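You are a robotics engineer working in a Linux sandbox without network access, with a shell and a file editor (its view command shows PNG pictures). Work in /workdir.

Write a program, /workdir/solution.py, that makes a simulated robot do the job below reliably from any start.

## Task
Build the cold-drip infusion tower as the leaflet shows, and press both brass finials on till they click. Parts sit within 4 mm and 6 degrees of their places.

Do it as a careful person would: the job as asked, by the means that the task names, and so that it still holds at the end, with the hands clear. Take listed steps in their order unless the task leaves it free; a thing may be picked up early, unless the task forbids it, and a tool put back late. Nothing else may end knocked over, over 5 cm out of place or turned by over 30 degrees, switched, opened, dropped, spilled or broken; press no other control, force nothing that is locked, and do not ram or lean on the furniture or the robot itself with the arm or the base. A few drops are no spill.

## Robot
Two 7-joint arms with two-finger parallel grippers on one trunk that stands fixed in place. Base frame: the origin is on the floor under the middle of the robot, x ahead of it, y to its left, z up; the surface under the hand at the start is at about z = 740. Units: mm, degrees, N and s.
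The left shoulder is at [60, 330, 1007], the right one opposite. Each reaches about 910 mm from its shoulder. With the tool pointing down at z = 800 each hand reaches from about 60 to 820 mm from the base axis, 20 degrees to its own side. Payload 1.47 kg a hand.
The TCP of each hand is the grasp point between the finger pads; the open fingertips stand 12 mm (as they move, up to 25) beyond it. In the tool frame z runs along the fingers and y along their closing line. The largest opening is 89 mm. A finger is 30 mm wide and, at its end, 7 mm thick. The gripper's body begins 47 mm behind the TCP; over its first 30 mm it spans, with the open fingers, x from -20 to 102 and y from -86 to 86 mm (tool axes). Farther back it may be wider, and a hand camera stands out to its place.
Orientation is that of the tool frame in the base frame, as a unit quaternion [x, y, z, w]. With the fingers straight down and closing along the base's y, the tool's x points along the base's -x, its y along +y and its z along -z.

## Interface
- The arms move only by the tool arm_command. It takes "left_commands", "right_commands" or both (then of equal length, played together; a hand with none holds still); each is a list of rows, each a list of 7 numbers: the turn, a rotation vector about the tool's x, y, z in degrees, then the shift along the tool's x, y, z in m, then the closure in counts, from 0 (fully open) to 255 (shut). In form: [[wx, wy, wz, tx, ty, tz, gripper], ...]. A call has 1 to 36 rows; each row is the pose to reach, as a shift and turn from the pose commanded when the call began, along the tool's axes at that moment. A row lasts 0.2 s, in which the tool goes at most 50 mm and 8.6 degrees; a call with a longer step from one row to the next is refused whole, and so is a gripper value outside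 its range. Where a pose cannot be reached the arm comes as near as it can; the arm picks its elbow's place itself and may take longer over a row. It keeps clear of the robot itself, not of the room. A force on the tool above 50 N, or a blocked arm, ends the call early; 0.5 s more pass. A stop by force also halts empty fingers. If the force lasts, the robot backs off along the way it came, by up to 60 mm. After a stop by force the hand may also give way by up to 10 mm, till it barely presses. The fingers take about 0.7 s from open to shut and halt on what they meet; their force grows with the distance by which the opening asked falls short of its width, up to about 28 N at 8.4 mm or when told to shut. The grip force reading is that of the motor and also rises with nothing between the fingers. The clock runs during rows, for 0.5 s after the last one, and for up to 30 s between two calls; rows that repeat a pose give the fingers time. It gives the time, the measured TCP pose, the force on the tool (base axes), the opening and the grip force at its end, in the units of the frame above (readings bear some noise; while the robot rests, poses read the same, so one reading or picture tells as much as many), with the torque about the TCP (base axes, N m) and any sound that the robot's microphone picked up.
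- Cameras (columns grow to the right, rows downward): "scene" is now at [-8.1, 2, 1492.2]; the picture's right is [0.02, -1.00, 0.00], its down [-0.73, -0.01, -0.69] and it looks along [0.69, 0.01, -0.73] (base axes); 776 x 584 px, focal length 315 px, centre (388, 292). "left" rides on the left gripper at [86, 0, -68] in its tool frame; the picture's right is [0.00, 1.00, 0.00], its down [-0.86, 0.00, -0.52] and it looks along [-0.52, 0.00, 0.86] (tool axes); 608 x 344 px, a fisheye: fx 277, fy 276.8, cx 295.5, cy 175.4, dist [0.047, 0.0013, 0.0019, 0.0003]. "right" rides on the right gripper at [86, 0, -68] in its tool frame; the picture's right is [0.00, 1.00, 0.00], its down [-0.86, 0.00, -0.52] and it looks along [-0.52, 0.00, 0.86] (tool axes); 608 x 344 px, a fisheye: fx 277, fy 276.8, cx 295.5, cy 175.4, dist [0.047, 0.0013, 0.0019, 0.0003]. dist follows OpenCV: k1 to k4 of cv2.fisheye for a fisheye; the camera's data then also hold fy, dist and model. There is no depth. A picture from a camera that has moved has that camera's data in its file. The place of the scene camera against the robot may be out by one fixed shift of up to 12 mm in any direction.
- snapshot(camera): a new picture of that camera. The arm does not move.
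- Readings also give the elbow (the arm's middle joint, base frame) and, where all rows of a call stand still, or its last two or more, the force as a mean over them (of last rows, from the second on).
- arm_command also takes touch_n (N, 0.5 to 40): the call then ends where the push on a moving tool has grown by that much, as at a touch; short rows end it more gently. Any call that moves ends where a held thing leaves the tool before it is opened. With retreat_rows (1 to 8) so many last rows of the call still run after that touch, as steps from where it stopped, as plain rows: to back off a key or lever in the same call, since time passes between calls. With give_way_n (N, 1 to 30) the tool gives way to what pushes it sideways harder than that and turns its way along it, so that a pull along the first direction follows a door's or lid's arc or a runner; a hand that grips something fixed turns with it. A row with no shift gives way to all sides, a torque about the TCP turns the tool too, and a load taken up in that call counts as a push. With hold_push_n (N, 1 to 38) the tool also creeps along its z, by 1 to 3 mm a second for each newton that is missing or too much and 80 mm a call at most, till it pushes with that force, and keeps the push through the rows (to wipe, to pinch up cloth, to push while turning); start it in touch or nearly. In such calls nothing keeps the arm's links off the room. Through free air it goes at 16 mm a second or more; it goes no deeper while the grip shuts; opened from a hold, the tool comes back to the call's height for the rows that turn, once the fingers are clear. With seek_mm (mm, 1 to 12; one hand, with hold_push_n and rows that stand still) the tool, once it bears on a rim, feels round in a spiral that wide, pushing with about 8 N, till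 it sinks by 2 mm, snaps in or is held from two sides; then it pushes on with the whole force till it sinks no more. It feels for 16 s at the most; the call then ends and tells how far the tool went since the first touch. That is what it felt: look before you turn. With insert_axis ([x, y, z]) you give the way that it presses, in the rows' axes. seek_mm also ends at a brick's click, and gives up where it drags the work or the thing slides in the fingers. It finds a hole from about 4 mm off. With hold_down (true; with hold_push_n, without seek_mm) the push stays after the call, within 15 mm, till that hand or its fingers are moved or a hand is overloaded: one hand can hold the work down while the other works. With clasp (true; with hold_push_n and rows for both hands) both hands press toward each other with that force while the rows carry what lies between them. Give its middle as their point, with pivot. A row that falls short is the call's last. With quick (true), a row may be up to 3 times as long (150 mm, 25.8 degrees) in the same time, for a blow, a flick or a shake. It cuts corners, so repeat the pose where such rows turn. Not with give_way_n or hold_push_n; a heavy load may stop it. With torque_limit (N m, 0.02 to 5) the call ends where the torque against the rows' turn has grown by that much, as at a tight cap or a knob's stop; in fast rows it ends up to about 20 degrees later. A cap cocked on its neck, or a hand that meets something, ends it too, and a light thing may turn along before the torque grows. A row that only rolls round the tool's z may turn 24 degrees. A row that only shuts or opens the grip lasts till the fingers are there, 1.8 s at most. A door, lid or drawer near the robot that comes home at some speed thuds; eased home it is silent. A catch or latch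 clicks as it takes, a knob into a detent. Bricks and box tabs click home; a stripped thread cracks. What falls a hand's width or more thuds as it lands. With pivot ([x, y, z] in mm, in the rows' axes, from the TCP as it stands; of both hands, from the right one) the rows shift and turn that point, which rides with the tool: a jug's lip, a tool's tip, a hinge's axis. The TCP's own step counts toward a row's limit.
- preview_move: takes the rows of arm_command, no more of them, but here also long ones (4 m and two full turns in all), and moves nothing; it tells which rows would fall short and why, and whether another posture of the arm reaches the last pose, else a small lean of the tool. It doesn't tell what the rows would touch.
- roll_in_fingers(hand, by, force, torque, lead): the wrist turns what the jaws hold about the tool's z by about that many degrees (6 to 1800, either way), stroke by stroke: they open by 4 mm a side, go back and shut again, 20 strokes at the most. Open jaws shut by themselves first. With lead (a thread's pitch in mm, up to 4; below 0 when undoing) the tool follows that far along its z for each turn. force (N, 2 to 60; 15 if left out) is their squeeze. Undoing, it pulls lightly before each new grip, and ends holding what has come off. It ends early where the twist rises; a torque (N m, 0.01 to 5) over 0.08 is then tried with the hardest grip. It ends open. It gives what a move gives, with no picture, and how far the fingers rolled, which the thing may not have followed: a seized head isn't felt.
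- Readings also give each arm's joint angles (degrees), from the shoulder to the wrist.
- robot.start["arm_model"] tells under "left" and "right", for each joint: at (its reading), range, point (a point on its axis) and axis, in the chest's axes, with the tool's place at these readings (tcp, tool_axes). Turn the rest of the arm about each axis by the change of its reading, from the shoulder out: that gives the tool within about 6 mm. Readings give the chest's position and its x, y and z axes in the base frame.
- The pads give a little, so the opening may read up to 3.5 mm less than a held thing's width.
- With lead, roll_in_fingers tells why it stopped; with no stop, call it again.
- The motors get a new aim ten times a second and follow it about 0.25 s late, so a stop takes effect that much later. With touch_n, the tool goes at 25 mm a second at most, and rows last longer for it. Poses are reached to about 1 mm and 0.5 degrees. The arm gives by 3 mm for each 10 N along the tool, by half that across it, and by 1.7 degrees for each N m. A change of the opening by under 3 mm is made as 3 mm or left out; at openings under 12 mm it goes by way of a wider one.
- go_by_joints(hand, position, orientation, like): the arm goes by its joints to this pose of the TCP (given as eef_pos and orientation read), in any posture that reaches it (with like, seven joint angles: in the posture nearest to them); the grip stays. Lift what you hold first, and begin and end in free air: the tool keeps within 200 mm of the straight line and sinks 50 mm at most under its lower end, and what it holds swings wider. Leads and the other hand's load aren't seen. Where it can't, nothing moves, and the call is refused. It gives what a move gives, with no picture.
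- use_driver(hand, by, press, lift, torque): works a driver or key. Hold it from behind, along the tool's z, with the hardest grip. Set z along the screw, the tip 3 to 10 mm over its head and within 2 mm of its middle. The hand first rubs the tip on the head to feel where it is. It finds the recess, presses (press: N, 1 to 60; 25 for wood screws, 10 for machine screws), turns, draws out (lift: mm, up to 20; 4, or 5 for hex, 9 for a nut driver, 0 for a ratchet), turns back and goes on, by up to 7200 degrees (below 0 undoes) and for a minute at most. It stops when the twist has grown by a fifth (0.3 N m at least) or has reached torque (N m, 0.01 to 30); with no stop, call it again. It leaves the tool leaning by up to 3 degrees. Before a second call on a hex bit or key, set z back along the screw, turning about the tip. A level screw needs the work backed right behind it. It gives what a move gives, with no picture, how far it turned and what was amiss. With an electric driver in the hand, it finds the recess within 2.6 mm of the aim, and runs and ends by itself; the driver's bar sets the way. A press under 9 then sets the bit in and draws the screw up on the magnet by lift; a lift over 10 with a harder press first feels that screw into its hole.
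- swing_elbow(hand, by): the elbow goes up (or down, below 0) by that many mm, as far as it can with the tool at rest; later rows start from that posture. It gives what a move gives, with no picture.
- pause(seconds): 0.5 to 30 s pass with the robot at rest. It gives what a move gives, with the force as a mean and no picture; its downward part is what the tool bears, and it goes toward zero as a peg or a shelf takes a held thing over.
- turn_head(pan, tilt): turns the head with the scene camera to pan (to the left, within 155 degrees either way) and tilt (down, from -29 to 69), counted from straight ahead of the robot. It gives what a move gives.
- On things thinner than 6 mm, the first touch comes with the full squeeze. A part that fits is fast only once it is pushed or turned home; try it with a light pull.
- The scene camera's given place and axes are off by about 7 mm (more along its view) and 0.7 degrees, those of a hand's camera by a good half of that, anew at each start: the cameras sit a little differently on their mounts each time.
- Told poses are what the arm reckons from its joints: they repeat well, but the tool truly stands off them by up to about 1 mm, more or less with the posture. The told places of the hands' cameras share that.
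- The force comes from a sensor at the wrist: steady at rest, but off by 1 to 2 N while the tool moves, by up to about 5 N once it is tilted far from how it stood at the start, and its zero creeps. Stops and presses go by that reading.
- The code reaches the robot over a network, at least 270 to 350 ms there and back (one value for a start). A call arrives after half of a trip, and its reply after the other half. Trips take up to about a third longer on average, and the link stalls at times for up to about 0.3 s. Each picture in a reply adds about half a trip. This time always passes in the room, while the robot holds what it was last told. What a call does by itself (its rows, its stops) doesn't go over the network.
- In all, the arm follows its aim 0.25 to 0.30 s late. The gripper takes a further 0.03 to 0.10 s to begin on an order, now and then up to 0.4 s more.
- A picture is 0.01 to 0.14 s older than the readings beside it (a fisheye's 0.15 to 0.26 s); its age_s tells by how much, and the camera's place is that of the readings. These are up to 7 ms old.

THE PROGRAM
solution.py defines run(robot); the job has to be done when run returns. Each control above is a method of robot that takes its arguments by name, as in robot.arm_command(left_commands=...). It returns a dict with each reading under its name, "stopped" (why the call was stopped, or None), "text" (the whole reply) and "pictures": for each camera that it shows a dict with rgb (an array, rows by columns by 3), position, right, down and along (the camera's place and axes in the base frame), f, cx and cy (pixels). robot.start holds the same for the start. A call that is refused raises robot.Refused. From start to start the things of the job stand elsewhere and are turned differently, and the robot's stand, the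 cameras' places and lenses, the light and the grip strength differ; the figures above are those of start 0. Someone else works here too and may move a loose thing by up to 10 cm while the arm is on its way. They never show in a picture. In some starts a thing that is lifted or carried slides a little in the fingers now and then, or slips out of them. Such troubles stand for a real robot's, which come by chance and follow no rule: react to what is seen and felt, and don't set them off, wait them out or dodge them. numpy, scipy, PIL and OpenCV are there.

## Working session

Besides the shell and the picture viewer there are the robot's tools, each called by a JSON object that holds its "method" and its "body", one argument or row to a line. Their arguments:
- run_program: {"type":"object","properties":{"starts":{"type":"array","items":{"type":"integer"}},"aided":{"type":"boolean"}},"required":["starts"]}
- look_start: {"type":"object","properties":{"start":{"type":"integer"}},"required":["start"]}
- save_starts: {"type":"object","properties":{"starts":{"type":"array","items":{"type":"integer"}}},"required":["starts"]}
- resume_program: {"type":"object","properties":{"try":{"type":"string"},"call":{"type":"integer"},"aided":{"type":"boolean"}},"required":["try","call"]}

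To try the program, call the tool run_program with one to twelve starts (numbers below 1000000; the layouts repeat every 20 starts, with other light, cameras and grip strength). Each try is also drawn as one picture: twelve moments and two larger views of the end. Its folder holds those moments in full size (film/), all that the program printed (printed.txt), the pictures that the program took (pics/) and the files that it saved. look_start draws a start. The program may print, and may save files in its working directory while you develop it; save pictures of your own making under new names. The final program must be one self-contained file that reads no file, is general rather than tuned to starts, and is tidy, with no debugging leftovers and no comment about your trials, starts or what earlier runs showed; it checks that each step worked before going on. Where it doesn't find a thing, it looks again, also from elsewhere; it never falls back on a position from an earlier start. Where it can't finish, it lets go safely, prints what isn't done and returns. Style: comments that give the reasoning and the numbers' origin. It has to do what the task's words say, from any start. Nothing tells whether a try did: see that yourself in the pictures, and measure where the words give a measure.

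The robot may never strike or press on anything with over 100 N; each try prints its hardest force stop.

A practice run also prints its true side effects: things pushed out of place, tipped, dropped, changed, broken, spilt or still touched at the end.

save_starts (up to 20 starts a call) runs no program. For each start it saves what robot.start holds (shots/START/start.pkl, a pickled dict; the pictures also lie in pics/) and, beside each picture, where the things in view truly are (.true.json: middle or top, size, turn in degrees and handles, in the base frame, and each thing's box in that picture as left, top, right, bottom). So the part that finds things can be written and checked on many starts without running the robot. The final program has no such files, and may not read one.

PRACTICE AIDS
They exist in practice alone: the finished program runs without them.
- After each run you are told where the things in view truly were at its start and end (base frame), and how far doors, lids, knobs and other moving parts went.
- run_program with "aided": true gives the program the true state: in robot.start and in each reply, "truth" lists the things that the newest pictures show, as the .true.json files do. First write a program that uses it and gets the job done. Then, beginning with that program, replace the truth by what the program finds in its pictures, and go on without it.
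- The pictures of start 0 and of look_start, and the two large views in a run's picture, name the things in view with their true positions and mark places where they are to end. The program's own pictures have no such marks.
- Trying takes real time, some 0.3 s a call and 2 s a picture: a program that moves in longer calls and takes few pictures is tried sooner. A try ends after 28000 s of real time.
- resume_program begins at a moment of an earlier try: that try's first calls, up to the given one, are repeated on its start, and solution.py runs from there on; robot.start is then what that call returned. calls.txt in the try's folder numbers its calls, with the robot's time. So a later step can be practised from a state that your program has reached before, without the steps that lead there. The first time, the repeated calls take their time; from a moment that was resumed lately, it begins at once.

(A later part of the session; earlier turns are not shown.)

```bash
cd /workdir && cat src/f_plan.py
```

```text
# ------------------------------------------------------------------ planning

ROOMY = 25.0  # clearance that a move through free air should have, and beyond which none is measured
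BACK_OFF = 60.0  # how far behind a grasp, along the fingers, the hand stops to look


class Room:
    """All that one arm must keep clear of."""

    def __init__(self, arm, other, posture, points, wall):
        self.arm, self.wall, self.tree = arm, wall, cKDTree(points)
        self.other = self.bulk(other, posture)

    @staticmethod
    def bulk(arm, joints):
        """Centres and radii of the spheres of an arm's links, with a few for its whole hand."""
        centres, radii = arm.link_spheres(joints)
        hand = apply(arm.forward(joints)[0], np.array([[0, 0, -20.0], [40, 0, -90], [0, 0, -170]]))
        return np.concatenate([centres, hand], 1), np.append(radii, [70, 85, 60])

    def gaps(self, centres, radii):
        """The least gap between each set of spheres and the things, or the wall."""
        gaps = np.minimum(self.wall - centres[..., 1] - radii, ROOMY)
        for group in (radii < 12, radii >= 12):
            if group.any():
                far = self.tree.query(centres[:, group], distance_upper_bound=radii[group].max() + ROOMY)[0]
                gaps[:, group] = np.minimum(gaps[:, group], far - radii[group])
        return gaps.min(1)

    def hand_gaps(self, poses, spheres):
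        """Clearance at each tool pose. Only fingers may come close to the table."""
        centres, radii = apply(poses, spheres[:, :3]), spheres[:, 3]
        return np.minimum(self.gaps(centres, radii), (centres[..., 2] - radii - TABLE)[:, radii >= 12].min(1))

    def arm_gaps(self, joints):
        """Clearance of the links at each posture. The robot wants 30 mm more between its arms."""
        centres, radii = self.bulk(self.arm, joints)
        apart = norm(centres[:, :, None] - self.other[0]) - radii[:, None] - self.other[1] - 30
        centres, radii = self.arm.link_spheres(joints)
        return np.min([self.gaps(centres, radii), apart.min((1, 2)), (centres[..., 2] - radii - TABLE).min(1)], axis=0)

    def route(self, goal, spheres):
        """Postures that lead to the goal posture, with these spheres riding on the tool."""
        arm = self.arm
        ends = np.array([arm.joints, goal])
        poses = arm.forward(ends)[0]

        def gaps(joints):
            tools = arm.forward(joints)[0]
            lowest = (apply(tools, spheres[:, :3])[..., 2] - spheres[:, 3]).min(1) - TABLE
            return np.min([self.hand_gaps(tools, spheres), self.arm_gaps(joints), lowest], axis=0), tools[:, :3, 3]

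        def shortfall(a, b):
            joints = np.linspace(a, b, int(abs(a - b).max() / 1.5) + 3)
            found, points = gaps(joints)
            # The ends may be tight, but the way has to open out from them.
            wanted = np.min(end_gaps - 2 + 0.2 * norm(points[:, None] - poses[:, :3, 3]), axis=1)
            # go_by_joints looks for another way if the tool would bow out or dip too far.
            bow = norm(np.cross(points - points[0], unit(points[-1] - points[0]))).max() - 170
            dip = points[[0, -1], 2].min() - points[:, 2].min() - 35
            return max(np.max(np.minimum(wanted, ROOMY - 5) - found), bow, dip, 0)

        # Stops on the way: each end and the middle, raised and drawn in towards the shoulder.
        end_gaps, stops = gaps(ends)[0], [[], [], []]
        for near, joints in zip(stops, [ends[0], ends.mean(0), ends[1]]):
            pose = arm.forward(joints)[0][0]
            inward = unit((arm.pivots[0] - pose[:3, 3]) * [1, 1, 0])
            moves = [(40, 0), (90, 0), (160, 0), (30, 70), (110, 90), (220, 60), (320, 80)]
            near += list(arm.solve(np.array([shift(up * Z + back * inward) @ pose for up, back in moves]), joints)[0])
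        ways = [(), *[(stop,) for near in stops for stop in near], *itertools.product(stops[0], stops[2])]
        ways += [(a, stops[1][k], b) for a, b in itertools.product(stops[0][1::2], stops[2][1::2]) for k in (2, 5)]
        known, best = {}, (np.inf, None)
        for way in sorted(ways, key=lambda way: np.sum(abs(np.diff([ends[0], *way, goal], axis=0)).max(1) + 30)):
            worst = 0
            for leg in itertools.pairwise([ends[0], *way, goal]):
                key = np.array(leg).tobytes()
                if key not in known:
                    known[key] = shortfall(*leg)
                worst = max(worst, known[key])
                if worst >= best[0]:
                    break
            best = min(best, (worst, [*way, goal]), key=lambda pair: pair[0])
            if worst == 0:
                break
        print("    route", arm.name, len(best[1]), "short", round(best[0], 1), "ends", end_gaps) if best[0] or len(best[1]) > 1 else 0  # dev
        if best[0] > 10:
            raise Trouble(f"the {arm.name} arm has no clear way")
        return best[1]


class Hold:
    """How a kind of part is held.

    The pads close on `width` at `height` above its foot, `depth` from the fingertips,
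    and the fingers stay above `ledge`, where it is wider or sits in something.
    """

    def __init__(self, width, height, depth, ledge):
        self.width, self.height, self.depth, self.ledge = width, height, depth, ledge
        self.approach, self.release = min(width + 20, 89), min(width + 9, 89)

    def shallowness(self, grasp):
        """How much too near to the pads' edges the part is gripped; a slide would lose it."""
        x, _, z = apply(inverse(grasp), self.height * Z)[0]
        return round(max(self.depth - (fingertip(self.width) - z), abs(x) - 5, 0), 1)

    def grasp(self, pose, yaw, tilt):
        """The tool's pose in the part's own frame, for a part that rests at `pose`."""
        tip, grasps = fingertip(self.width), []
        corners = np.array([[15, 0, tip], [-15, 0, tip]])
        # Leaning fingers reach lowest with one corner, so they may do better off their middle.
        for aside in (0, 4, -4, 8, -8):
            grasp = tool_pose(self.height * Z, yaw, tilt) @ shift([aside, 0, self.depth - tip])
            grasp = shift(max(self.ledge - apply(grasp, corners)[:, 2].min(), 0) * Z) @ grasp
            grasps.append(shift(max(TABLE + 1.5 - apply(pose @ grasp, corners)[:, 2].min(), 0) * pose[2, :3]) @ grasp)
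        return min(grasps, key=self.shallowness)


HOLDS = {
    FLASK: Hold(56, 24, 12, 10), LONG_POST: Hold(22, 131, 18, 30), SHORT_POST: Hold(22, 62, 18, 20),
    SHELF: Hold(76, 6, 4, 2.5), CHAMBER: Hold(52, 88, 10, 78), FILTER: Hold(14, 83, 6, 77),
    FINIAL: Hold(22.5, 22, 10, 3), RESERVOIR: Hold(51, 72, 14, 55), LID: Hold(19, 23, 9, 14)}


def grasp_angles(thing):
    """The (yaw, tilt) pairs, in the part's own frame, that are worth trying."""
    if thing.shape.flat:
        # Across the ring, no farther round than keeps the fingers off the shelf's arms.
        return [(end + yaw, tilt) for end in (0, 180) for yaw in (0, 15, -15, 30, -30) for tilt in (0, 15, 30, -15, -30)]
    if thing.lean < 20:
        return [(yaw, tilt) for yaw in range(0, 360, 15) for tilt in (0, 10, 20, 30, 42, -15, -30)]
    # A part that lies is taken with the jaws closing level and the hand leaning 60 degrees at most.
    down = np.degrees(np.arctan2(-thing.pose[2, 1], -thing.pose[2, 0]))
    return [(down + 90 - 90 * side, side * tilt) for side in (1, -1) for tilt in range(0, 181, 5)
            if abs(tilt - thing.lean) < 61]


def strain(joints):
    """A cost for postures near the planning bounds, where corrections have little play."""
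    margin = np.delete(np.minimum(joints - Arm.LOW, Arm.HIGH - joints), 2, axis=-1)
    return np.sum(np.maximum(20 - margin, 0), axis=-1)


def rate_moves(room, chains, width):
    """First postures and costs for chains of tool poses that are joined by straight moves.

    The cost is infinite for a chain that is out of reach or would touch something.
    """
    arm, spheres = room.arm, hand_spheres(width)
    joints, fine = arm.solve(chains[:, 0])
    postures, gaps = [joints], np.full(len(chains), ROOMY)
    for before, after in itertools.pairwise(np.swapaxes(chains, 0, 1)):
        joints = postures[-1].copy()
        if fine.any():
            joints[fine], reached = arm.solve(after[fine], joints[fine])
            fine[fine] = reached & (abs(joints - postures[-1])[fine].max(1) < 35)
        for share in (0, 0.25, 0.5, 0.75, 1) if fine.any() else ():
            gaps[fine] = np.minimum(gaps[fine], room.hand_gaps(before[fine] + share * (after - before)[fine], spheres))
        postures.append(joints)
    for joints in postures if fine.any() else ():
        gaps[fine] = np.minimum(gaps[fine], room.arm_gaps(joints[fine]) - 5)
    cost = strain(np.array(postures)).max(0) + 300 / np.maximum(gaps, 2) + 200 * np.maximum(2 - gaps, 0)
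    cost += 0.1 * abs(postures[0][:, [4, 6]]).sum(1)
    cost += sum(80 * (abs(postures[0] - doubt).max(1) < 20) for doubt in arm.doubts)
    return postures[0], np.where(fine & (gaps > 0), cost, np.inf)
```

```bash
cd /workdir && cat src/g_scene.py
```

```text
# ------------------------------------------------------------------ the tower and the table

class Seat:
    """Where one part belongs: on these seats' parts, `along` from their middle.

    `height` is that of its foot above the table, and `entry` the height at which
    it first meets the tower on its way down.
    """

    def __init__(self, shape, height=0.0, entry=0.0, on=(), along=0.0):
        self.shape, self.height, self.depth, self.on, self.along = shape, height, entry - height, on, along
        self.part, self.clicked = None, False

    @property
    def pose(self):
        """It goes where the tops of the parts under it truly are: the posts have some play."""
        tops = np.array([seat.part.top for seat in self.on])
        line = tops[0] - tops[1] if len(tops) == 2 else self.on[0].part.pose[:3, 0]
        return (shift([*tops[:, :2].mean(0), TABLE + self.height])
                @ turn(np.degrees(np.arctan2(line[1], line[0])) * Z) @ shift(self.along * X))

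    @property
    def done(self):
        return self.part is not None and (self.clicked or self.shape is not FINIAL)


class Spot:
    """A place off the tower to set a part down; it may be a holder, at most 20 mm deep."""

    depth, on = 20.0, ()

    def __init__(self, shape, pose):
        self.shape, self.pose = shape, pose


def leaflet():
    """The leaflet's eleven steps. A finial rests 2 mm above the shelf until it is pressed."""
    ends = (POST_PITCH, -POST_PITCH)
    base = Seat(BASE)
    flask = Seat(FLASK, 17, 26, [base])
    long_posts = [Seat(LONG_POST, 10, 26, [base], end) for end in ends]
    lower = Seat(SHELF, 148, 175, long_posts)
    chamber = Seat(CHAMBER, 88, 160, [lower])
    strainer = Seat(FILTER, 106, 184, [chamber])
    short_posts = [Seat(SHORT_POST, 160, 175, [lower], end) for end in ends]
    upper = Seat(SHELF, 232, 255, short_posts)
    finials = [Seat(FINIAL, 246, 255, [upper], end) for end in ends]
    reservoir = Seat(RESERVOIR, 196.7, 244, [upper])
    lid = Seat(LID, 279, 286, [reservoir])
    return [base, flask, *long_posts, lower, chamber, strainer, *short_posts, upper, *finials, reservoir, lid]


class Scene:
    """What is believed to be where: the tower, the loose parts, and all else."""

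    def __init__(self):
        self.seats, self.loose = leaflet(), []
        self.clutter, self.wall = np.empty((0, 3)), np.inf
        self.phantoms = []  # matches from afar that proved false from close by

    @property
    def base(self):
        return self.seats[0].part

    def tower(self):
        return [seat.part for seat in self.seats if seat.part]

    def things(self, *but):
        return [thing for thing in self.tower() + self.loose if thing.pose is not None and thing not in but]

    def points(self, *but):
        return np.vstack([self.clutter, *(thing.skin for thing in self.things(*but))])

    def move_tower(self, pose):
        """Puts the base at this pose; all that stands on it goes along."""
        move = pose @ inverse(self.base.pose)
        for thing in self.tower():
            thing.pose = move @ thing.pose

    def find_base(self, sweeps):
        """Finds the base. While it is bare, it serves to calibrate each camera."""
        views = sum(sweeps, [])
        found = search(BASE, Volume(views), [], 3)
        if not found or found[0][0] < 0.2:
            raise Trouble("the tower's base is not to be seen")
        base = found[0][1]
        if self.base:
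            # Its two ends are alike, so the nearer heading is kept.
            base.pose = base.pose @ turn(180 * Z * (base.pose[:3, 0] @ self.base.pose[:3, 0] < 0))
            self.move_tower(base.pose)
            self.follow_base(views)
        else:
            for own in sweeps:
                fit(base, own, [0, 0, 5, 10, 10, 0], reach=6, calibrate=True)
            self.seats[0].part = base

    def follow_base(self, views):
        """The base is not fixed to the table, and may be nudged."""
        base = Thing(BASE, self.base.pose)
        share = fit(base, views, [0, 0, 1, 1.5, 1.5, 0], self.things(self.base), reach=3)
        print("   base", round(share, 2), dev_err(base))  # dev
        if share > 0.5:
            self.move_tower(base.pose)

    def measure_seat(self, seat, view):
        """Measures the parts that carry a seat."""
        self.follow_base([view])
        for under in seat.on:
            part = Thing(under.shape, under.part.pose)
            spread = [0, 0, 1, 1.5, 1.5, 0] if part.shape.flat else [0.5, 0.5, 0, 1, 1, 0]
            share = fit(part, [view], spread, self.things(under.part), frame=shift(part.pose[:3, 3]), reach=4)
            print("   on", part.shape.name, round(share, 2), dev_err(part))  # dev
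            if share < 0.7 * plain(part):
                raise Trouble(f"the {part.shape.name} does not show where it stood")
            under.part.pose = part.pose

    def check_seat(self, seat, views):
        """Measures a part on the tower; returns it as seen, and the share of its edges found."""
        part = Thing(seat.shape, seat.pose, astray=True)
        return part, fit(part, views, [2, 2, 2, 1.5, 1.5, 1.5], self.things(seat.part), reach=4)

    def check_tower(self, views):
        """Strikes off the parts that have left the tower, and those that they carried."""
        for seat in self.seats[1:]:
            if seat.part and not all(under.part for under in seat.on):
                seat.part = None
            elif seat.part:
                part, share = self.check_seat(seat, views)
                print("   tower", seat.shape.name, round(share, 2), dev_err(part))  # dev
                # Deep in the tower, the flask and the filter show too little to be judged.
                if share < 0.5 * plain(part) and seat.shape not in (FLASK, FILTER):
                    seat.part = None
            seat.clicked &= seat.part is not None

    def find_parts(self, views):
        """Finds a loose part for each empty seat. The plainest come first, and rule out false matches."""
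        def doubted(belief, thing):
            return belief / 2 ** sum(thing.shape is ghost.shape and thing.overlaps(ghost) for ghost in self.phantoms)

        volume, self.loose = Volume(views), []
        for shape in (SHELF, LONG_POST, SHORT_POST, LID, FINIAL, FILTER, CHAMBER, RESERVOIR, FLASK):
            found, searches = [], [False, True]
            for _ in range(sum(seat.shape is shape and not seat.part for seat in self.seats)):
                found = [pair for pair in found if not any(map(pair[1].overlaps, self.things()))]
                # The odd poses are tried only where no plain one matches well.
                while searches and max((belief for belief, _ in found), default=0) < (0.15 if shape.glassy else 0.27):
                    found += [(doubted(*pair), pair[1]) for pair in search(shape, volume, self.things(), 16, searches.pop(0))]
                self.loose += [thing for _, thing in sorted(found, key=lambda pair: -pair[0])[:1]]
                print("  survey", shape.name, [round(float(b), 2) for b in sorted([b for b, _ in found])[::-1][:3]], searches, dev_err(self.loose[-1]))  # dev

    def update(self, sweeps):
        """Brings all up to date from each hand's sweep of pictures over the table."""
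        views = sum(sweeps, [])
        self.loose = []
        self.find_base(sweeps)
        self.check_tower(views)
        self.find_parts(views)
        pairs = [(a, b) for sweep in sweeps for a, b in itertools.pairwise(sweep) if norm(a.eye - b.eye) < 90]
        self.clutter = find_clutter(pairs, views, self.things())
        self.wall = find_wall([view for view in views if view.eye[1] > 200]) - 4
```

```bash
cd /workdir && cat src/h_job.py
```

```text
# ------------------------------------------------------------------ the job

def survey_poses(side):
    """Tool poses that look over the table from above all that stands on it.

    The first two and the last three are 80 mm apart, for stereo. They face many ways,
    which is what shows how the camera sits.
    """
    return [tool_pose([400, 70 * side, 1090], -170 * side, -12), tool_pose([400, -10 * side, 1090], -170 * side, -12),
            tool_pose([560, 60 * side, 1080], -90 * side, 10), tool_pose([520, 120 * side, 1080], 50 * side),
            *(tool_pose([x, y * side, 1070], 0, 30) for x, y in ((560, 220), (560, 300), (480, 300)))]


def rest_posture(arm):
    """Out of the other arm's way, and clear of the tower."""
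    return arm.solve(tool_pose([310, 330 * SIDE[arm.name], 1140], 0, 15)[None])[0][0]


def pick_chain(tool):
    """Tool poses to look from, to grasp at, and to lift to: out of any holder."""
    return [tool @ shift(-BACK_OFF * Z), tool, shift(45 * Z) @ tool]


def place_chain(seat, spin, grip):
    """Tool poses to look from, to enter from, to let go at, and to draw back to."""
    tool = seat.pose @ turn(spin * Z) @ inverse(grip)
    over = shift((seat.depth + 5) * Z) @ tool
    # From a little way back the part does not hide its seat from the camera.
    return [shift(18 * Z + 30 * unit(np.cross(tool[:3, 1], Z))) @ over, over, tool, tool @ shift(-BACK_OFF * Z)]


def plan_place(room, seat, grip):
    """The best cost, spin about the part's own axis, and first posture for a part held like this."""
    spins = (0, 180) if seat.shape.flat else range(0, 360, 15)
    chains = np.array([place_chain(seat, spin, grip) for spin in spins])
    postures, costs = rate_moves(room, chains, HOLDS[seat.shape].release)
    return costs.min(), spins[costs.argmin()], postures[costs.argmin()]


def plan_pick(room, seat, part):
    """The best cost, grasp angles and first posture for bringing a part to a seat."""
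    hold, angles = HOLDS[part.shape], grasp_angles(part)
    grasps = np.array([hold.grasp(part.pose, *pair) for pair in angles])
    postures, costs = rate_moves(room, np.array([pick_chain(part.pose @ grasp) for grasp in grasps]), hold.approach)
    spheres = hand_spheres(hold.approach)
    costs[(part.shape.depth(apply(grasps, spheres[:, :3])) + spheres[:, 3]).max(1) > 0] = np.inf
    placing = {}
    for k in np.flatnonzero(np.isfinite(costs)):
        yaw, tilt = angles[k]
        key = (yaw if part.shape.flat else 0, tilt)
        if key not in placing:
            # With the camera far under the hand, it sees the seat too flatly and comes near the tower.
            flat = tilt < -45 and isinstance(seat, Seat)
            placing[key] = np.inf if flat else plan_place(room, seat, inverse(grasps[k]))[0]
        # Upright hands grip and see best.
        lean = angle((part.pose @ grasps[k])[:3, 2], -Z) + abs(tilt) + (20 if tilt < 0 else 0)
        costs[k] += placing[key] + 0.4 * lean + 20 * hold.shallowness(grasps[k])
    return costs.min(), angles[costs.argmin()], postures[costs.argmin()]


class Builder:
    # Where to try next when a part will not go in, in mm along and across the camera's
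    # sight. The chamfers catch about 2 mm, and the pictures tell least along the sight.
    NUDGES = [(0, 0), (0, 0), (2, 0), (-2, 0), (0, 2), (0, -2), (3.5, 0), (-3.5, 0)]

    def __init__(self, robot):
        self.robot, self.scene = robot, Scene()
        self.arms = [Arm(robot, name) for name in SIDE]
        self.cameras = {name: Camera() for name in SIDE}
        self.surveys = 0
        self.origin = None  # the spot from which the held part was taken

    # ---- looking and moving

    def other(self, arm):
        return self.arms[arm is self.arms[0]]

    def room(self, arm, *but, ahead=False):
        """The room as it is, or as it will be once the other arm rests."""
        other = self.other(arm)
        return Room(arm, other, rest_posture(other) if ahead else other.joints, self.scene.points(*but), self.scene.wall)

    def look(self, arm):
        if arm.load:
            arm.load.pose = arm.pose @ arm.grip
        picture = self.robot.snapshot(camera=arm.name)["pictures"][arm.name]
        return View(picture, self.cameras[arm.name], arm.pose, arm.width)

    def travel(self, arm, joints, pose=None):
        """Goes through free air to a posture, with whatever the hand holds."""
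        spheres = hand_spheres(arm.width)
        if arm.load:
            load = apply(arm.grip, arm.load.shape.skin[thin_out(arm.load.shape.skin, 10)])
            spheres = np.vstack([spheres, np.column_stack([load, np.full(len(load), 2)])])
        arm.doubts.append(joints)
        *stops, _ = self.room(arm, arm.load).route(joints, spheres)
        for stop in stops:
            arm.swing(stop)
        arm.swing(joints, pose)
        arm.doubts.pop()

    def rest(self, arm):
        if abs(arm.joints - rest_posture(arm)).max() > 5:
            self.travel(arm, rest_posture(arm))

    def sweep(self, arm):
        """Pictures of the table from this hand; each new survey takes them from other places."""
        top = self.scene.points()[:, 2].max(initial=0) if self.scene.base else 0
        aside = 45 * turn(137 * self.surveys * Z)[:3, 0] * (self.surveys > 0)
        views = []
        self.rest(self.other(arm))
        for pose in survey_poses(SIDE[arm.name]):
            pose = shift(aside + np.clip(top - 1010, 0, 40) * Z) @ pose
            posture, reached = arm.solve(pose[None])
            if reached[0] and self.room(arm).arm_gaps(posture)[0] > 5:
                self.travel(arm, posture[0], pose)
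                views.append(self.look(arm))
        learn_cast(views)
        return views

    def survey(self):
        for arm in self.arms:
            if arm.closure:
                self.rest(arm)
                arm.set_width(89)
        sweeps = [self.sweep(arm) for arm in self.arms]
        self.surveys += 1
        self.scene.update(sweeps)

    # ---- taking a part

    def best_pick(self, seat, parts):
        """The cheapest (cost, grasp angles, first posture, part, arm) for one of these parts."""
        plans = [(*plan_pick(self.room(arm, part, ahead=True), seat, part), part, arm) for part in parts for arm in self.arms]
        return min(plans, key=lambda plan: plan[0])

    def find_spot(self, seat, part):
        """A spot on the table to which the part can be brought, and from which it can go to its seat."""
        tree = cKDTree(self.scene.points(part)[:, :2])
        places = np.mgrid[400:640:20, -300:320:20].reshape(2, -1).T
        room = tree.query(places)[0] - part.shape.size
        before, best = part.pose, (np.inf, None)
        for _ in range(4):
            place = places[room.argmax()]
            room[norm(places - place) < 100] = 0
            for pose in part.shape.resting_poses()[bool(part.shape.racked)::3]:
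                spot = Spot(part.shape, shift([*place, 0]) @ pose)
                part.pose = spot.pose
                cost = self.best_pick(seat, [part])[0]
                part.pose = before
                if cost < best[0]:
                    best = min(best, (cost + self.best_pick(spot, [part])[0], spot), key=lambda pair: pair[0])
            if best[0] < 350:
                break
        print("SPOT", best[0], best[1] and best[1].pose[:3, 2:].T)  # dev
        return best

    def pick(self, seat):
        """Picks up a part for the seat; returns where it is to go, which may be a spot on the way."""
        for _ in range(4):
            parts = [part for part in self.scene.loose if part.shape is seat.shape and part.pose is not None]
            if not parts:
                raise Trouble(f"no {seat.shape.name} is to be seen")
            goal, (cost, angles, posture, part, arm) = seat, self.best_pick(seat, parts)
            # Beyond this cost the fingers would pass within a millimetre or two of something.
            for loose in parts if cost > 300 else ():
                detour, spot = self.find_spot(seat, loose)
                if detour < cost:
                    goal, (cost, angles, posture, part, arm) = spot, self.best_pick(spot, [loose])
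                    break
            print("PICK", part.shape.name, arm.name, np.round(cost), np.round(angles), posture.round(), "call", _DEV["n"])  # dev
            if not np.isfinite(cost):
                raise Trouble(f"no grasp brings the {seat.shape.name} to its place")
            hold, before = HOLDS[part.shape], Thing(part.shape, part.pose)
            tool = part.pose @ hold.grasp(part.pose, *angles)
            self.rest(self.other(arm))
            arm.set_width(hold.approach)
            self.travel(arm, posture, pick_chain(tool)[0])
            share = locate(part, self.look(arm), self.scene.things(part))
            print("   look", round(share, 2), "moved", part.centre - before.centre, part.astray, dev_err(part))  # dev
            if share < 0.8 * plain(part):
                self.scene.phantoms.append(before)
                raise Trouble(f"the {part.shape.name} is not where it was seen")
            spin, move = difference(tool, part.pose @ hold.grasp(part.pose, *angles))
            if norm(move) < 6 and norm(spin) < 10 and self.grasp(arm, part, angles):
                return arm, goal
        raise Trouble(f"the {seat.shape.name} does not stay where it is seen")

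    def grasp(self, arm, part, angles):
        """Goes in from where the hand has looked, and lifts the part; False if it has been moved."""
        hold, start = HOLDS[part.shape], arm.pose
        arm.doubts.append(arm.joints)
        touched = arm.line(part.pose @ hold.grasp(part.pose, *angles), step=5, touch_n=5)
        seen = Thing(part.shape, part.pose)
        spread = np.minimum(resting_spread(part), [2, 2, 2, 1.5, 1.5, 1.5])
        share = fit(seen, [self.look(arm)], spread, self.scene.things(part), reach=6)
        print("   near", round(share, 2), "moved", seen.centre - part.centre, dev_err(seen), touched)  # dev
        if touched or share < 0.7 * plain(part):
            arm.line(start)
            if touched:
                raise Trouble(f"something is in the way of the {part.shape.name}")
            return False
        part.pose = seen.pose
        tool = part.pose @ hold.grasp(part.pose, *angles)
        if norm(tool[:3, 3] - arm.pose[:3, 3]) > 2:
            arm.line(tool, step=2, touch_n=5)
        arm.set_width(0)
        print("   grip", arm.width, np.concatenate(difference(tool, arm.pose)))  # dev
        if abs(arm.width - hold.width) > 4:
            arm.set_width(hold.approach)
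            arm.line(start)
            raise Trouble(f"the fingers did not close on the {part.shape.name}")
        arm.doubts.pop()
        # The jaws centre the part between them and square it to their pads.
        grip = inverse(arm.pose) @ part.pose
        pivot = apply(grip, hold.height * Z)[0]
        square = turn(np.degrees(np.cross(grip[:3, 2], grip[:3, 2] * [1, 0, 1])))
        arm.load, arm.grip = part, shift(pivot * [1, 0, 1]) @ square @ shift(-pivot) @ grip
        self.origin = Spot(part.shape, part.pose)
        arm.line(pick_chain(arm.pose)[2], step=10)
        return True

    # ---- setting it down

    def measure_load(self, arm):
        """Finds how the part sits in the fingers: it can slide along the pads and swing between them."""
        view, part = self.look(arm), arm.load
        frame = arm.pose @ shift(apply(arm.grip, HOLDS[part.shape].height * Z)[0] * [1, 0, 1])
        spread = [0.3, 2 if part.shape is not FINIAL else 0.1, 1 if part.shape.flat else 0.3, 1.2, 0.3, 1.2]
        before = dev_err(part)  # dev
        slid = [Thing(part.shape, frame @ twist([0, swing, 0, x, 0, z]) @ inverse(frame) @ part.pose)
                for swing in (range(-24, 25, 6) if part.shape is not FINIAL else [0]) for x in (-6, 0, 6) for z in range(-8, 21, 4)]
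        slid = sorted(slid, key=lambda thing: -view.agreement(thing))[:4]
        share = fit(part, [view], spread, frame=frame, reach=5)
        for rival in slid:
            # A slide is believed only if it explains the picture clearly better.
            value = fit(rival, [view], 2 * np.array(spread), frame=frame, reach=5) - 0.08
            if value > share:
                share, part.pose = value, rival.pose
        print("   held", round(share, 2), np.concatenate(difference(frame, part.pose @ inverse(arm.grip) @ inverse(view.tool) @ frame)), "before", before, "after", dev_err(part))  # dev
        arm.grip = inverse(arm.pose) @ part.pose
        return view

    def hover(self, arm, seat):
        """Brings the part near its seat and measures both; returns the spin with which it goes in."""
        for _ in range(4):
            cost, spin, posture = plan_place(self.room(arm, arm.load), seat, arm.grip)
            print("PLACE", np.round(cost), spin, posture.round(), "call", _DEV["n"])  # dev
            if not np.isfinite(cost):
                break
            self.travel(arm, posture, place_chain(seat, spin, arm.grip)[0])
            view = self.measure_load(arm)
            if seat.on:
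                self.scene.measure_seat(seat, view)
            turned, move = difference(arm.pose, place_chain(seat, spin, arm.grip)[0])
            if norm(turned) < 5 and norm(move) < 12:
                return spin
        raise Trouble(f"the {seat.shape.name} can't be brought to its place as it is held")

    def lower(self, arm, seat):
        """Lowers the part by feel till it rests on its seat, trying round about if it is caught."""
        allowed = min(seat.depth / 2, 5)  # a part that is caught on the rim stands twice as high
        for nudge in self.NUDGES:
            spin = self.hover(arm, seat)
            _, over, seated, _ = place_chain(seat, spin, arm.grip)
            sight = unit(np.cross(Z, seated[:3, 1]))
            nudged = shift(nudge[0] * sight + nudge[1] * seated[:3, 1])
            arm.line(nudged @ over, step=10)
            print("   over", nudge, (arm.pose @ arm.grip - nudged @ over @ arm.grip)[:3, 3], dev_tip(self, arm, seat))  # dev
            # Slowly where it enters and where it lands, since a stop takes a quarter second.
            heights = [seat.depth + 5]
            while heights[-1] > -5:
                slow = not 6 < heights[-1] < seat.depth - 3
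                heights.append(heights[-1] - (1.3 if slow else min(4.5, heights[-1] - 5)))
            touched = arm.command([shift(height * Z) @ nudged @ seated for height in heights[1:]], touch_n=5)
            short = arm.pose[2, 3] - seated[2, 3]
            print("   down", round(short, 1), touched, arm.read("force"), arm.width, dev_text(arm))  # dev
            if short > allowed or not touched:
                # It may have slid in the fingers and be home all the same.
                self.measure_load(arm)
                short = arm.load.pose[2, 3] - seat.pose[2, 3]
                print("   short", round(short, 1))  # dev
            if short < allowed and angle((arm.pose @ arm.grip)[:3, 2], seat.pose[:3, 2]) < 5:
                return
            arm.line(shift((over[2, 3] - arm.pose[2, 3] + 15) * Z) @ arm.pose, step=5)
        arm.doubts.append(arm.joints)
        raise Trouble(f"the {seat.shape.name} does not go into its place")

    def place(self, arm, seat):
        part = arm.load
        self.lower(arm, seat)
        part.pose, part.astray, arm.load = seat.pose, False, None
        if seat.on:
            self.scene.loose.remove(part)
            seat.part = part
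        arm.set_width(HOLDS[part.shape].release)
        arm.line(arm.pose @ shift(-BACK_OFF * Z))
        if seat.on:
            seen, share = self.scene.check_seat(seat, [self.look(arm)])
            print("   set", round(share, 2), np.concatenate(difference(seat.pose, seen.pose)), dev_err(seen))  # dev
            # The task's own limits, 4 mm and 6 degrees.
            if share < 0.6 * plain(part) or norm(seen.centre - part.centre) > 4 or seen.lean > 6:
                raise Trouble(f"the {part.shape.name} does not seem to sit in its place")

    def press(self, seat):
        """Presses a finial down with the shut fingertips until it clicks."""
        finial = seat.part

        def tool(yaw, tilt):
            # A hand that has to lean to reach so far presses with the lower edge of its tips.
            return tool_pose(finial.top, yaw, tilt) @ shift([15 * (tilt > 0), 0, -fingertip(0)])

        angles = np.array(list(itertools.product(range(0, 360, 15), range(0, 61, 15))))
        chains = np.array([[shift(40 * Z) @ tool(*pair), tool(*pair)] for pair in angles])
        plans = []
        for arm in self.arms:
            postures, costs = rate_moves(self.room(arm, finial, ahead=True), chains, 0)
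            k = np.argmin(costs + angles[:, 1])
            plans.append((costs[k] + angles[k, 1], angles[k], postures[k], arm))
        cost, pair, posture, arm = min(plans, key=lambda plan: plan[0])
        print("PRESS", arm.name, np.round(cost), pair, posture.round(), "call", _DEV["n"])  # dev
        if not np.isfinite(cost):
            raise Trouble("no hand reaches the top of the finial")
        self.rest(self.other(arm))
        self.travel(arm, posture, shift(40 * Z) @ tool(*pair))
        view = self.look(arm)
        self.scene.measure_seat(seat, view)
        finial.pose = seat.pose
        share = fit(finial, [view], [0, 0, 0, 1, 1, 0.5], self.scene.things(finial), reach=4)
        print("   finial", round(share, 2), dev_err(finial))  # dev
        if share < 0.6 * plain(finial):
            raise Trouble("the finial is not on its pin")
        arm.set_width(0)
        arm.line(shift(6 * Z) @ tool(*pair), step=10)
        idle = arm.read("force")[2]
        arm.line(shift(-6 * Z) @ tool(*pair), step=1, touch_n=3)
        start, pushed = arm.pose, np.zeros(3)
        try:
            for _ in range(25):
                force, drift = arm.read("force")[2] - idle, (arm.pose - start)[:3, 3]
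                print("   push", round(force, 1), drift, dev_text(arm))  # dev
                seat.clicked = any(sound in arm.reading["text"] for sound in ("snap", "click"))
                # Push fits take 45 N at most; the finial has only 2 mm to go.
                if seat.clicked or force > 45 or norm(drift) > 6:
                    break
                # The arm gives by 3 mm or more for 10 N, and sideways too, which would tip the tower.
                step = -drift * [1, 1, 0] - np.clip(0.3 * (48 - force), 1, 4) * Z
                arm.command([shift(step) @ arm.pose] * 3)
                pushed += step
        finally:
            arm.line(shift(-pushed * (not arm.reading["stopped"])) @ arm.pose, step=5)
            arm.line(shift(40 * Z) @ arm.pose)
        if not seat.clicked:
            arm.doubts.append(posture)
            raise Trouble("the finial did not click")

    # ---- all of it

    def let_go(self):
        """Puts back whatever a hand holds."""
        for arm in self.arms:
            if arm.load:
                self.place(arm, self.origin)

    def build(self):
        """Works through the leaflet. After any trouble it frees its hands and surveys anew."""
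        troubles, sure = 0, False
        while troubles < 6:
            dev_checkpoint(self, sure)  # dev
            try:
                if not sure:
                    self.let_go()
                    self.survey()
                    sure = True
                seat = next((seat for seat in self.scene.seats if not seat.done), None)
                if seat is None:
                    return
                if seat.part:
                    self.press(seat)
                else:
                    self.place(*self.pick(seat))
                for arm in self.arms:
                    arm.doubts.clear()
            except Trouble as trouble:
                print(f"Trouble: {trouble}.")
                troubles, sure = troubles + 1, False

    def finish(self):
        """Leaves the hands empty and clear, and tells what isn't done."""
        for step in (self.let_go, *(lambda arm=arm: self.rest(arm) for arm in self.arms)):
            try:
                step()
            except Trouble as trouble:
                print(f"Trouble: {trouble}.")
        missing = [seat.shape.name + (" (not clicked)" if seat.part else "") for seat in self.scene.seats if not seat.done]
        print("Not done: " + ", ".join(missing) + "." if missing else "The tower is built.")


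def run(robot):
    builder = Builder(robot)
    builder.build()
    builder.finish()
```

```bash
cd /workdir && cat src/z_dev.py dev.py t9.py t16.py held.py; ls; ls runs
```

```text
# ---- development harness (not part of the final file)
import pickle as _pk, traceback as _tb, time as _tm
class _Log:
    def __init__(s, robot):
        s._r = robot; s.start = robot.start; s.Refused = robot.Refused; s.calls = []; s.truth = {}
    def __getattr__(s, name):
        def call(**kw):
            try:
                out = getattr(s._r, name)(**kw)
            except s._r.Refused as e:
                s.calls.append((name, kw, 'REFUSED ' + str(e))); print('  [refused]', name, e); raise
            o = dict(out); o['pictures'] = {c: {k: v for k, v in p.items() if k != 'rgb'} for c, p in out.get('pictures', {}).items()}
            s.calls.append((name, kw, o)); _DEV['n'] = len(s.calls)
            for t in out.get('truth') or []: _DEV['truth'].append(dict(t, n=len(s.calls)))
            return out
        return call
_DEV = {'n': 0, 'truth': []}
_print = print; _out = open('dev.txt', 'w', buffering=1)
def print(*a, **k):
    _print(*a, **k, file=_out)
    if str(a[0]).startswith(('Trouble', 'Not done', 'The tower', 'Traceback', 'calls')): _print(*a, **k)
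_NAMES = {'base': 'tower base', 'finial': 'brass finial'}
def dev_err(th):
    """estimate minus truth (newest picture that shows such a thing near)"""
    if th.pose is None: return 'LOST'
    c = [t for t in _DEV['truth'] if t['name'] == _NAMES.get(th.shape.name, th.shape.name)]
    if not c: return ''
    near = [t for t in c if norm(th.centre - t['centre']) < 30]
    t = max(near, key=lambda t: t['n']) if near else min(c, key=lambda t: norm(th.centre - t['centre']))
    s = f"err{(th.centre - t['centre']).round(1)} lean {th.lean:.1f}/{t['tilt']}"
    if th.shape.flat: s += f" dyaw {(np.degrees(np.arctan2(th.pose[1, 0], th.pose[0, 0])) - t['yaw'] + 90) % 180 - 90:.1f}"
    return s + ('' if t['n'] >= _DEV['n'] - 1 else ' (old)')
def dev_text(arm):
    return [l for l in arm.reading['text'].split('\n') if not l.startswith(('left_', 'right_', 'chest', 'head', 'clock', 'stops so', 'left joints', 'right joints')) and 'changed by as much' not in l]
def dev_tip(b, arm, seat):
    return ''
import os as _os
class _P(_pk.Pickler):
    def persistent_id(s, o):
        if isinstance(o, _Log): return 'robot'
        if isinstance(o, (Shape, type)):
            for k, v in globals().items():
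                if v is o and (isinstance(o, Shape) or o.__module__ == Shape.__module__): return k
class _U(_pk.Unpickler):
    def persistent_load(s, k): return s.robot if k == 'robot' else globals()[k]
def dev_checkpoint(b, sure):
    keep = [a.reading for a in b.arms]
    for a in b.arms: a.reading = None
    _P(open(f'ck_{_DEV["n"] + _DEV.get("base", 0):04d}.pkl', 'wb')).dump((b, sure))
    for a, r in zip(b.arms, keep): a.reading = r
_run = run
def run(robot):
    np.set_printoptions(precision=1, suppress=True, linewidth=200)
    log = _Log(robot); t = _tm.process_time()
    try:
        if robot.start['clock'] > 1:
            f = open('/workdir/resume.txt').read().strip(); u = _U(open(f, 'rb')); u.robot = log; b, sure = u.load()
            _DEV['base'] = int(f[-8:-4])
            for a in b.arms: a.reading = robot.start
            if sure:
                real = b.survey
                def once(): del b.survey
                b.survey = once; ck = dev_checkpoint
                globals()['dev_checkpoint'] = lambda b, s: ck(b, s) if 'survey' not in b.__dict__ else 0
            if 'experiment' in globals(): experiment(b)
            else: b.build(); b.finish()
        else:
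            _run(log)
    except Exception:
        print(_tb.format_exc())
    finally:
        st = {k: v for k, v in robot.start.items() if k != 'pictures'}
        _pk.dump((st, log.calls), open('log.pkl', 'wb'))
        print('calls', len(log.calls), 'cpu', round(_tm.process_time() - t))
import pickle,sys,time,glob,json,os
exec(''.join(open(f).read() for f in sorted(glob.glob('src/[a-y]_*.py'))))
dev_err=dev_text=dev_tip=dev_checkpoint=lambda *a:''; _DEV={'n':0}
from geo import save,plane
np.set_printoptions(precision=2,suppress=True,linewidth=200)
NAMES={'tower base':BASE,'ring shelf':SHELF,'long post':LONG_POST,'short post':SHORT_POST,'brass finial':FINIAL,'catch flask':FLASK,'infusion chamber':CHAMBER,'drip reservoir':RESERVOIR,'steel filter':FILTER,'wooden lid':LID}
def tthing(t):
    sh=NAMES[t['name']]; R=turn(t['yaw']*Z)
    if t['tilt']>30: R=upright_along(np.array([np.sin(np.radians(t['tilt']))*np.cos(np.radians(t['yaw']-90)),np.sin(np.radians(t['tilt']))*np.sin(np.radians(t['yaw']-90)),np.cos(np.radians(t['tilt']))]))
    T=shift(t['centre'])@R@shift(-sh.centre)
    if t['tilt']<3: T[2,3]=t['foot_top_z'][0]
    return Thing(sh,T)
def truth(s):
    from tools_truth import things
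    return [tthing(t) for t in things(s%20) if t['name'] in NAMES]
def loadrun(d,cams=None):
    st,calls=pickle.load(open(d+'/log.pkl','rb')); cams=cams or {h:Camera() for h in SIDE}; last=dict(st); V=[]; files=iter(sorted(glob.glob(d+'/pics/*.png'))[-max(1,sum(n=='snapshot' for n,_,_ in calls)):])
    for i,(n,kw,o) in enumerate(calls):
        if isinstance(o,str): continue
        if n!='snapshot': last=o; continue
        h=kw['camera']; f=next(files)
        if h=='scene': continue
        p=dict(o['pictures'][h]); p['rgb']=cv2.imread(f)[...,::-1].copy()
        T=shift(last[h+'_eef_pos']); T[:3,:3]=Rotation.from_quat(last[h+'_orientation']).as_matrix()
        v=View(p,cams[h],T,last[h+"_width"]); v.width=last[h+"_width"]; v.hand=h; v.n=i+1; v.truth=o.get('truth'); V.append(v)
    return V,cams
def oldview(f,cam,width=89):
    h,p=list(pickle.load(open(f,'rb'))['pictures'].items())[0]
    C=shift(p['position']); C[:3,:3]=np.column_stack([p['right'],p['down'],p['along']])
    M=shift([86.5,0,-68]); M[:3,:3]=np.column_stack([[0,1,0],[-.8558,0,-.5173],[-.5173,0,.8558]])
    v=View(p,cam,C@inverse(M),width); v.hand=h; return v
def draw(v,things,k=1,crop=None,others=(),gamma=.75):
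    im=(255*(v.picture['rgb']/255.)**gamma).astype('u1'); x0=y0=0
    if crop:
        c=v.project(things[0].centre[None])[0]; r=crop if crop>1 else int(things[0].shape.size*290/norm(things[0].centre-v.eye))+6
        x0,y0=int(c[0])-r,int(c[1])-r; im=cv2.warpAffine(im,np.array([[1.,0,-x0],[0,1,-y0]]),(2*r,2*r))
        if k>20: k=k/(2*r)
    im=cv2.resize(im,None,fx=k,fy=k,interpolation=cv2.INTER_CUBIC)
    if not crop:
        for c in cv2.findContours(v.clear,cv2.RETR_LIST,cv2.CHAIN_APPROX_SIMPLE)[0]: cv2.polylines(im,[(c*k).astype('i4')],True,(0,0,255))
    for t in things:
        p,tn=v.model_edges(t,[o for o in [*things,*others] if o is not t])
        if not len(p): continue
        P=apply(t.pose,p); w=v.find_edges(P,tn@t.pose[:3,:3].T,1)[2]
        for u,ww in zip((v.project(P)-[x0,y0]+.5)*k-.5,w): cv2.circle(im,tuple(int(round(a)) for a in u),1 if k>2.5 else 0,(0,255,0) if ww>.4 else (255,0,255),-1)
    return im
def calrun(d):
    """views of a run with calibrated cameras"""
    V,cams=loadrun(d); f=d+'/cal.pkl'
    if os.path.exists(f):
        for h,(c,k) in pickle.load(open(f,'rb')).items(): cams[h].correction=c; cams[h].cast=k
        return V,cams
    own={h:[v for v in V[:14] if v.hand==h] for h in SIDE}
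    for o in own.values(): learn_cast(o)
    base=search(BASE,Volume(V[:14]),[],3)[0][1]
    for o in own.values(): fit(base,o,[0,0,5,10,10,0],reach=6,calibrate=True)
    pickle.dump({h:(c.correction,c.cast) for h,c in cams.items()},open(f,'wb'))
    return V,cams
def vtruth(v,shape=None):
    return [tthing(t) for t in v.truth if t['name'] in NAMES and shape in (None,NAMES[t['name']])]
def sheet(ims,cols,name='v/a.png'):
    h=max(i.shape[0] for i in ims); w=max(i.shape[1] for i in ims)
    ims=[cv2.copyMakeBorder(i,0,h-i.shape[0],0,w-i.shape[1],0) for i in ims]
    ims+= [ims[0]*0]*(-len(ims)%cols)
    cv2.imwrite(name,np.vstack([np.hstack(ims[i:i+cols]) for i in range(0,len(ims),cols)])[...,::-1])
exec(open('dev.py').read())
# offline planning test on all layouts from the truth
class Fake:
    def __init__(s,n): s.start=pickle.load(open(f'shots/{n}/start.pkl','rb'))
from tools_truth import things as TH
for n in (map(int,sys.argv[1:]) if len(sys.argv)>1 else range(20)):
    b=Builder(Fake(n)); S=b.scene; TT=truth(n); S.seats[0].part=[t for t in TT if t.shape is BASE][0]; S.loose=[t for t in TT if t.shape is not BASE]; S.wall=max(494,max(t.skin[:,1].max() for t in TT)+50); t0=time.time(); out=[]
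    C=[]
    for t in TH(n):
        if t['name']=='infusion tower leaflet':
            g=np.mgrid[-210:211:10,-140:141:10].reshape(2,-1).T; C.append(apply(shift(t['centre'])@turn(t['yaw']*Z),np.column_stack([g[:,0],g[:,1]*.42,g[:,1]*.95])))
    if C: S.clutter=np.vstack(C)
    for seat in S.seats[1:]:
        parts=[p for p in S.loose if p.shape is seat.shape]
        if not parts: out.append('?'); p=Thing(seat.shape)
        else:
            c,an,po,p,a=b.best_pick(seat,parts); out.append(f'{a.name[0]}{c:.0f}/{an[1]}')
            if c>300 and 0:
                t1=time.time(); d,sp=b.find_spot(seat,p); out.append(f'[spot {d:.0f} {time.time()-t1:.0f}s]')
            S.loose.remove(p)
        p.pose=seat.pose; seat.part=p
    print(n,round(time.time()-t0),' '.join(out))
exec(open('held.py').read())
D=[]
for d in sorted(glob.glob('runs/019_*')+glob.glob('runs/020_*')):
    if '48' in d: continue
    for v,t in collect(d,FINIAL): D.append((d,v.n,v.picture,v.camera.correction,v.camera.cast,v.tool,v.width,t))
# the resumed run shares its cameras with run 020
_,cams=calrun('runs/020_start49'); V,_=loadrun('runs/021_start49',cams)
for v in V:
    T=[t for t in v.truth if t['name']=='brass finial' and norm(np.array(t['centre'])-v.tool[:3,3])<40]
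    if T and abs(v.width-22.5)<2: D.append(('021',v.n,v.picture,v.camera.correction,v.camera.cast,v.tool,v.width,T[0]))
pickle.dump(D,open('v/finials.pkl','wb')); print(len(D))
for x in D: print(x[0][-7:],x[1],x[-1]['centre'],x[-1]['tilt'],x[-1]['yaw'],round(angle(x[5][:3,2],-Z)))
exec(open('dev.py').read())
# collects the in-hand pictures of aided runs: (view, true thing in tool frame)
def collect(d,shape):
    V,c=calrun(d); out=[]
    for v in V:
        if abs(v.picture and 0)>0: continue
        T=[t for t in (v.truth or []) if NAMES.get(t['name']) is shape and norm(np.array(t['centre'])-v.tool[:3,3])<40+shape.size/2]
        if T and abs(v.width-HOLDS[shape].width)<2.5: out.append((v,T[0]))
    return out
__pycache__
dev.py
drift.py
ex1.py
ex2.py
ex3.py
ex4.py
ex5.py
ex6.py
ex7.py
ex8.py
exp0.py
exp1.py
geo.py
held.py
kin0.py
lib0.py
mk.sh
moves.py
pics
prof.py
resume.txt
runs
shots
slides.py
solution.py
src
start0
t1.py
t10.py
t11.py
t12.py
t13.py
t14.py
t15.py
t16.py
t2.py
t3.py
t4.py
t5.py
t6.py
t7.py
t8.py
t9.py
tools_truth.py
und.py
v
002_start1
003_start1
004_start19
005_start19
006_start10
007_start10
008_start10
009_start11
010_start10
011_start21
011_start35
011_start36
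011_start37
012_start35
013_start21
013_start35
013_start36
013_start37
014_start20
014_start34
015_start20
015_start21
015_start34
015_start37
016_start21
017_start21
018_start21
019_start20
019_start21
019_start34
019_start37
020_start40
020_start41
020_start42
020_start43
020_start44
020_start45
020_start46
020_start47
020_start48
020_start49
021_start49
```

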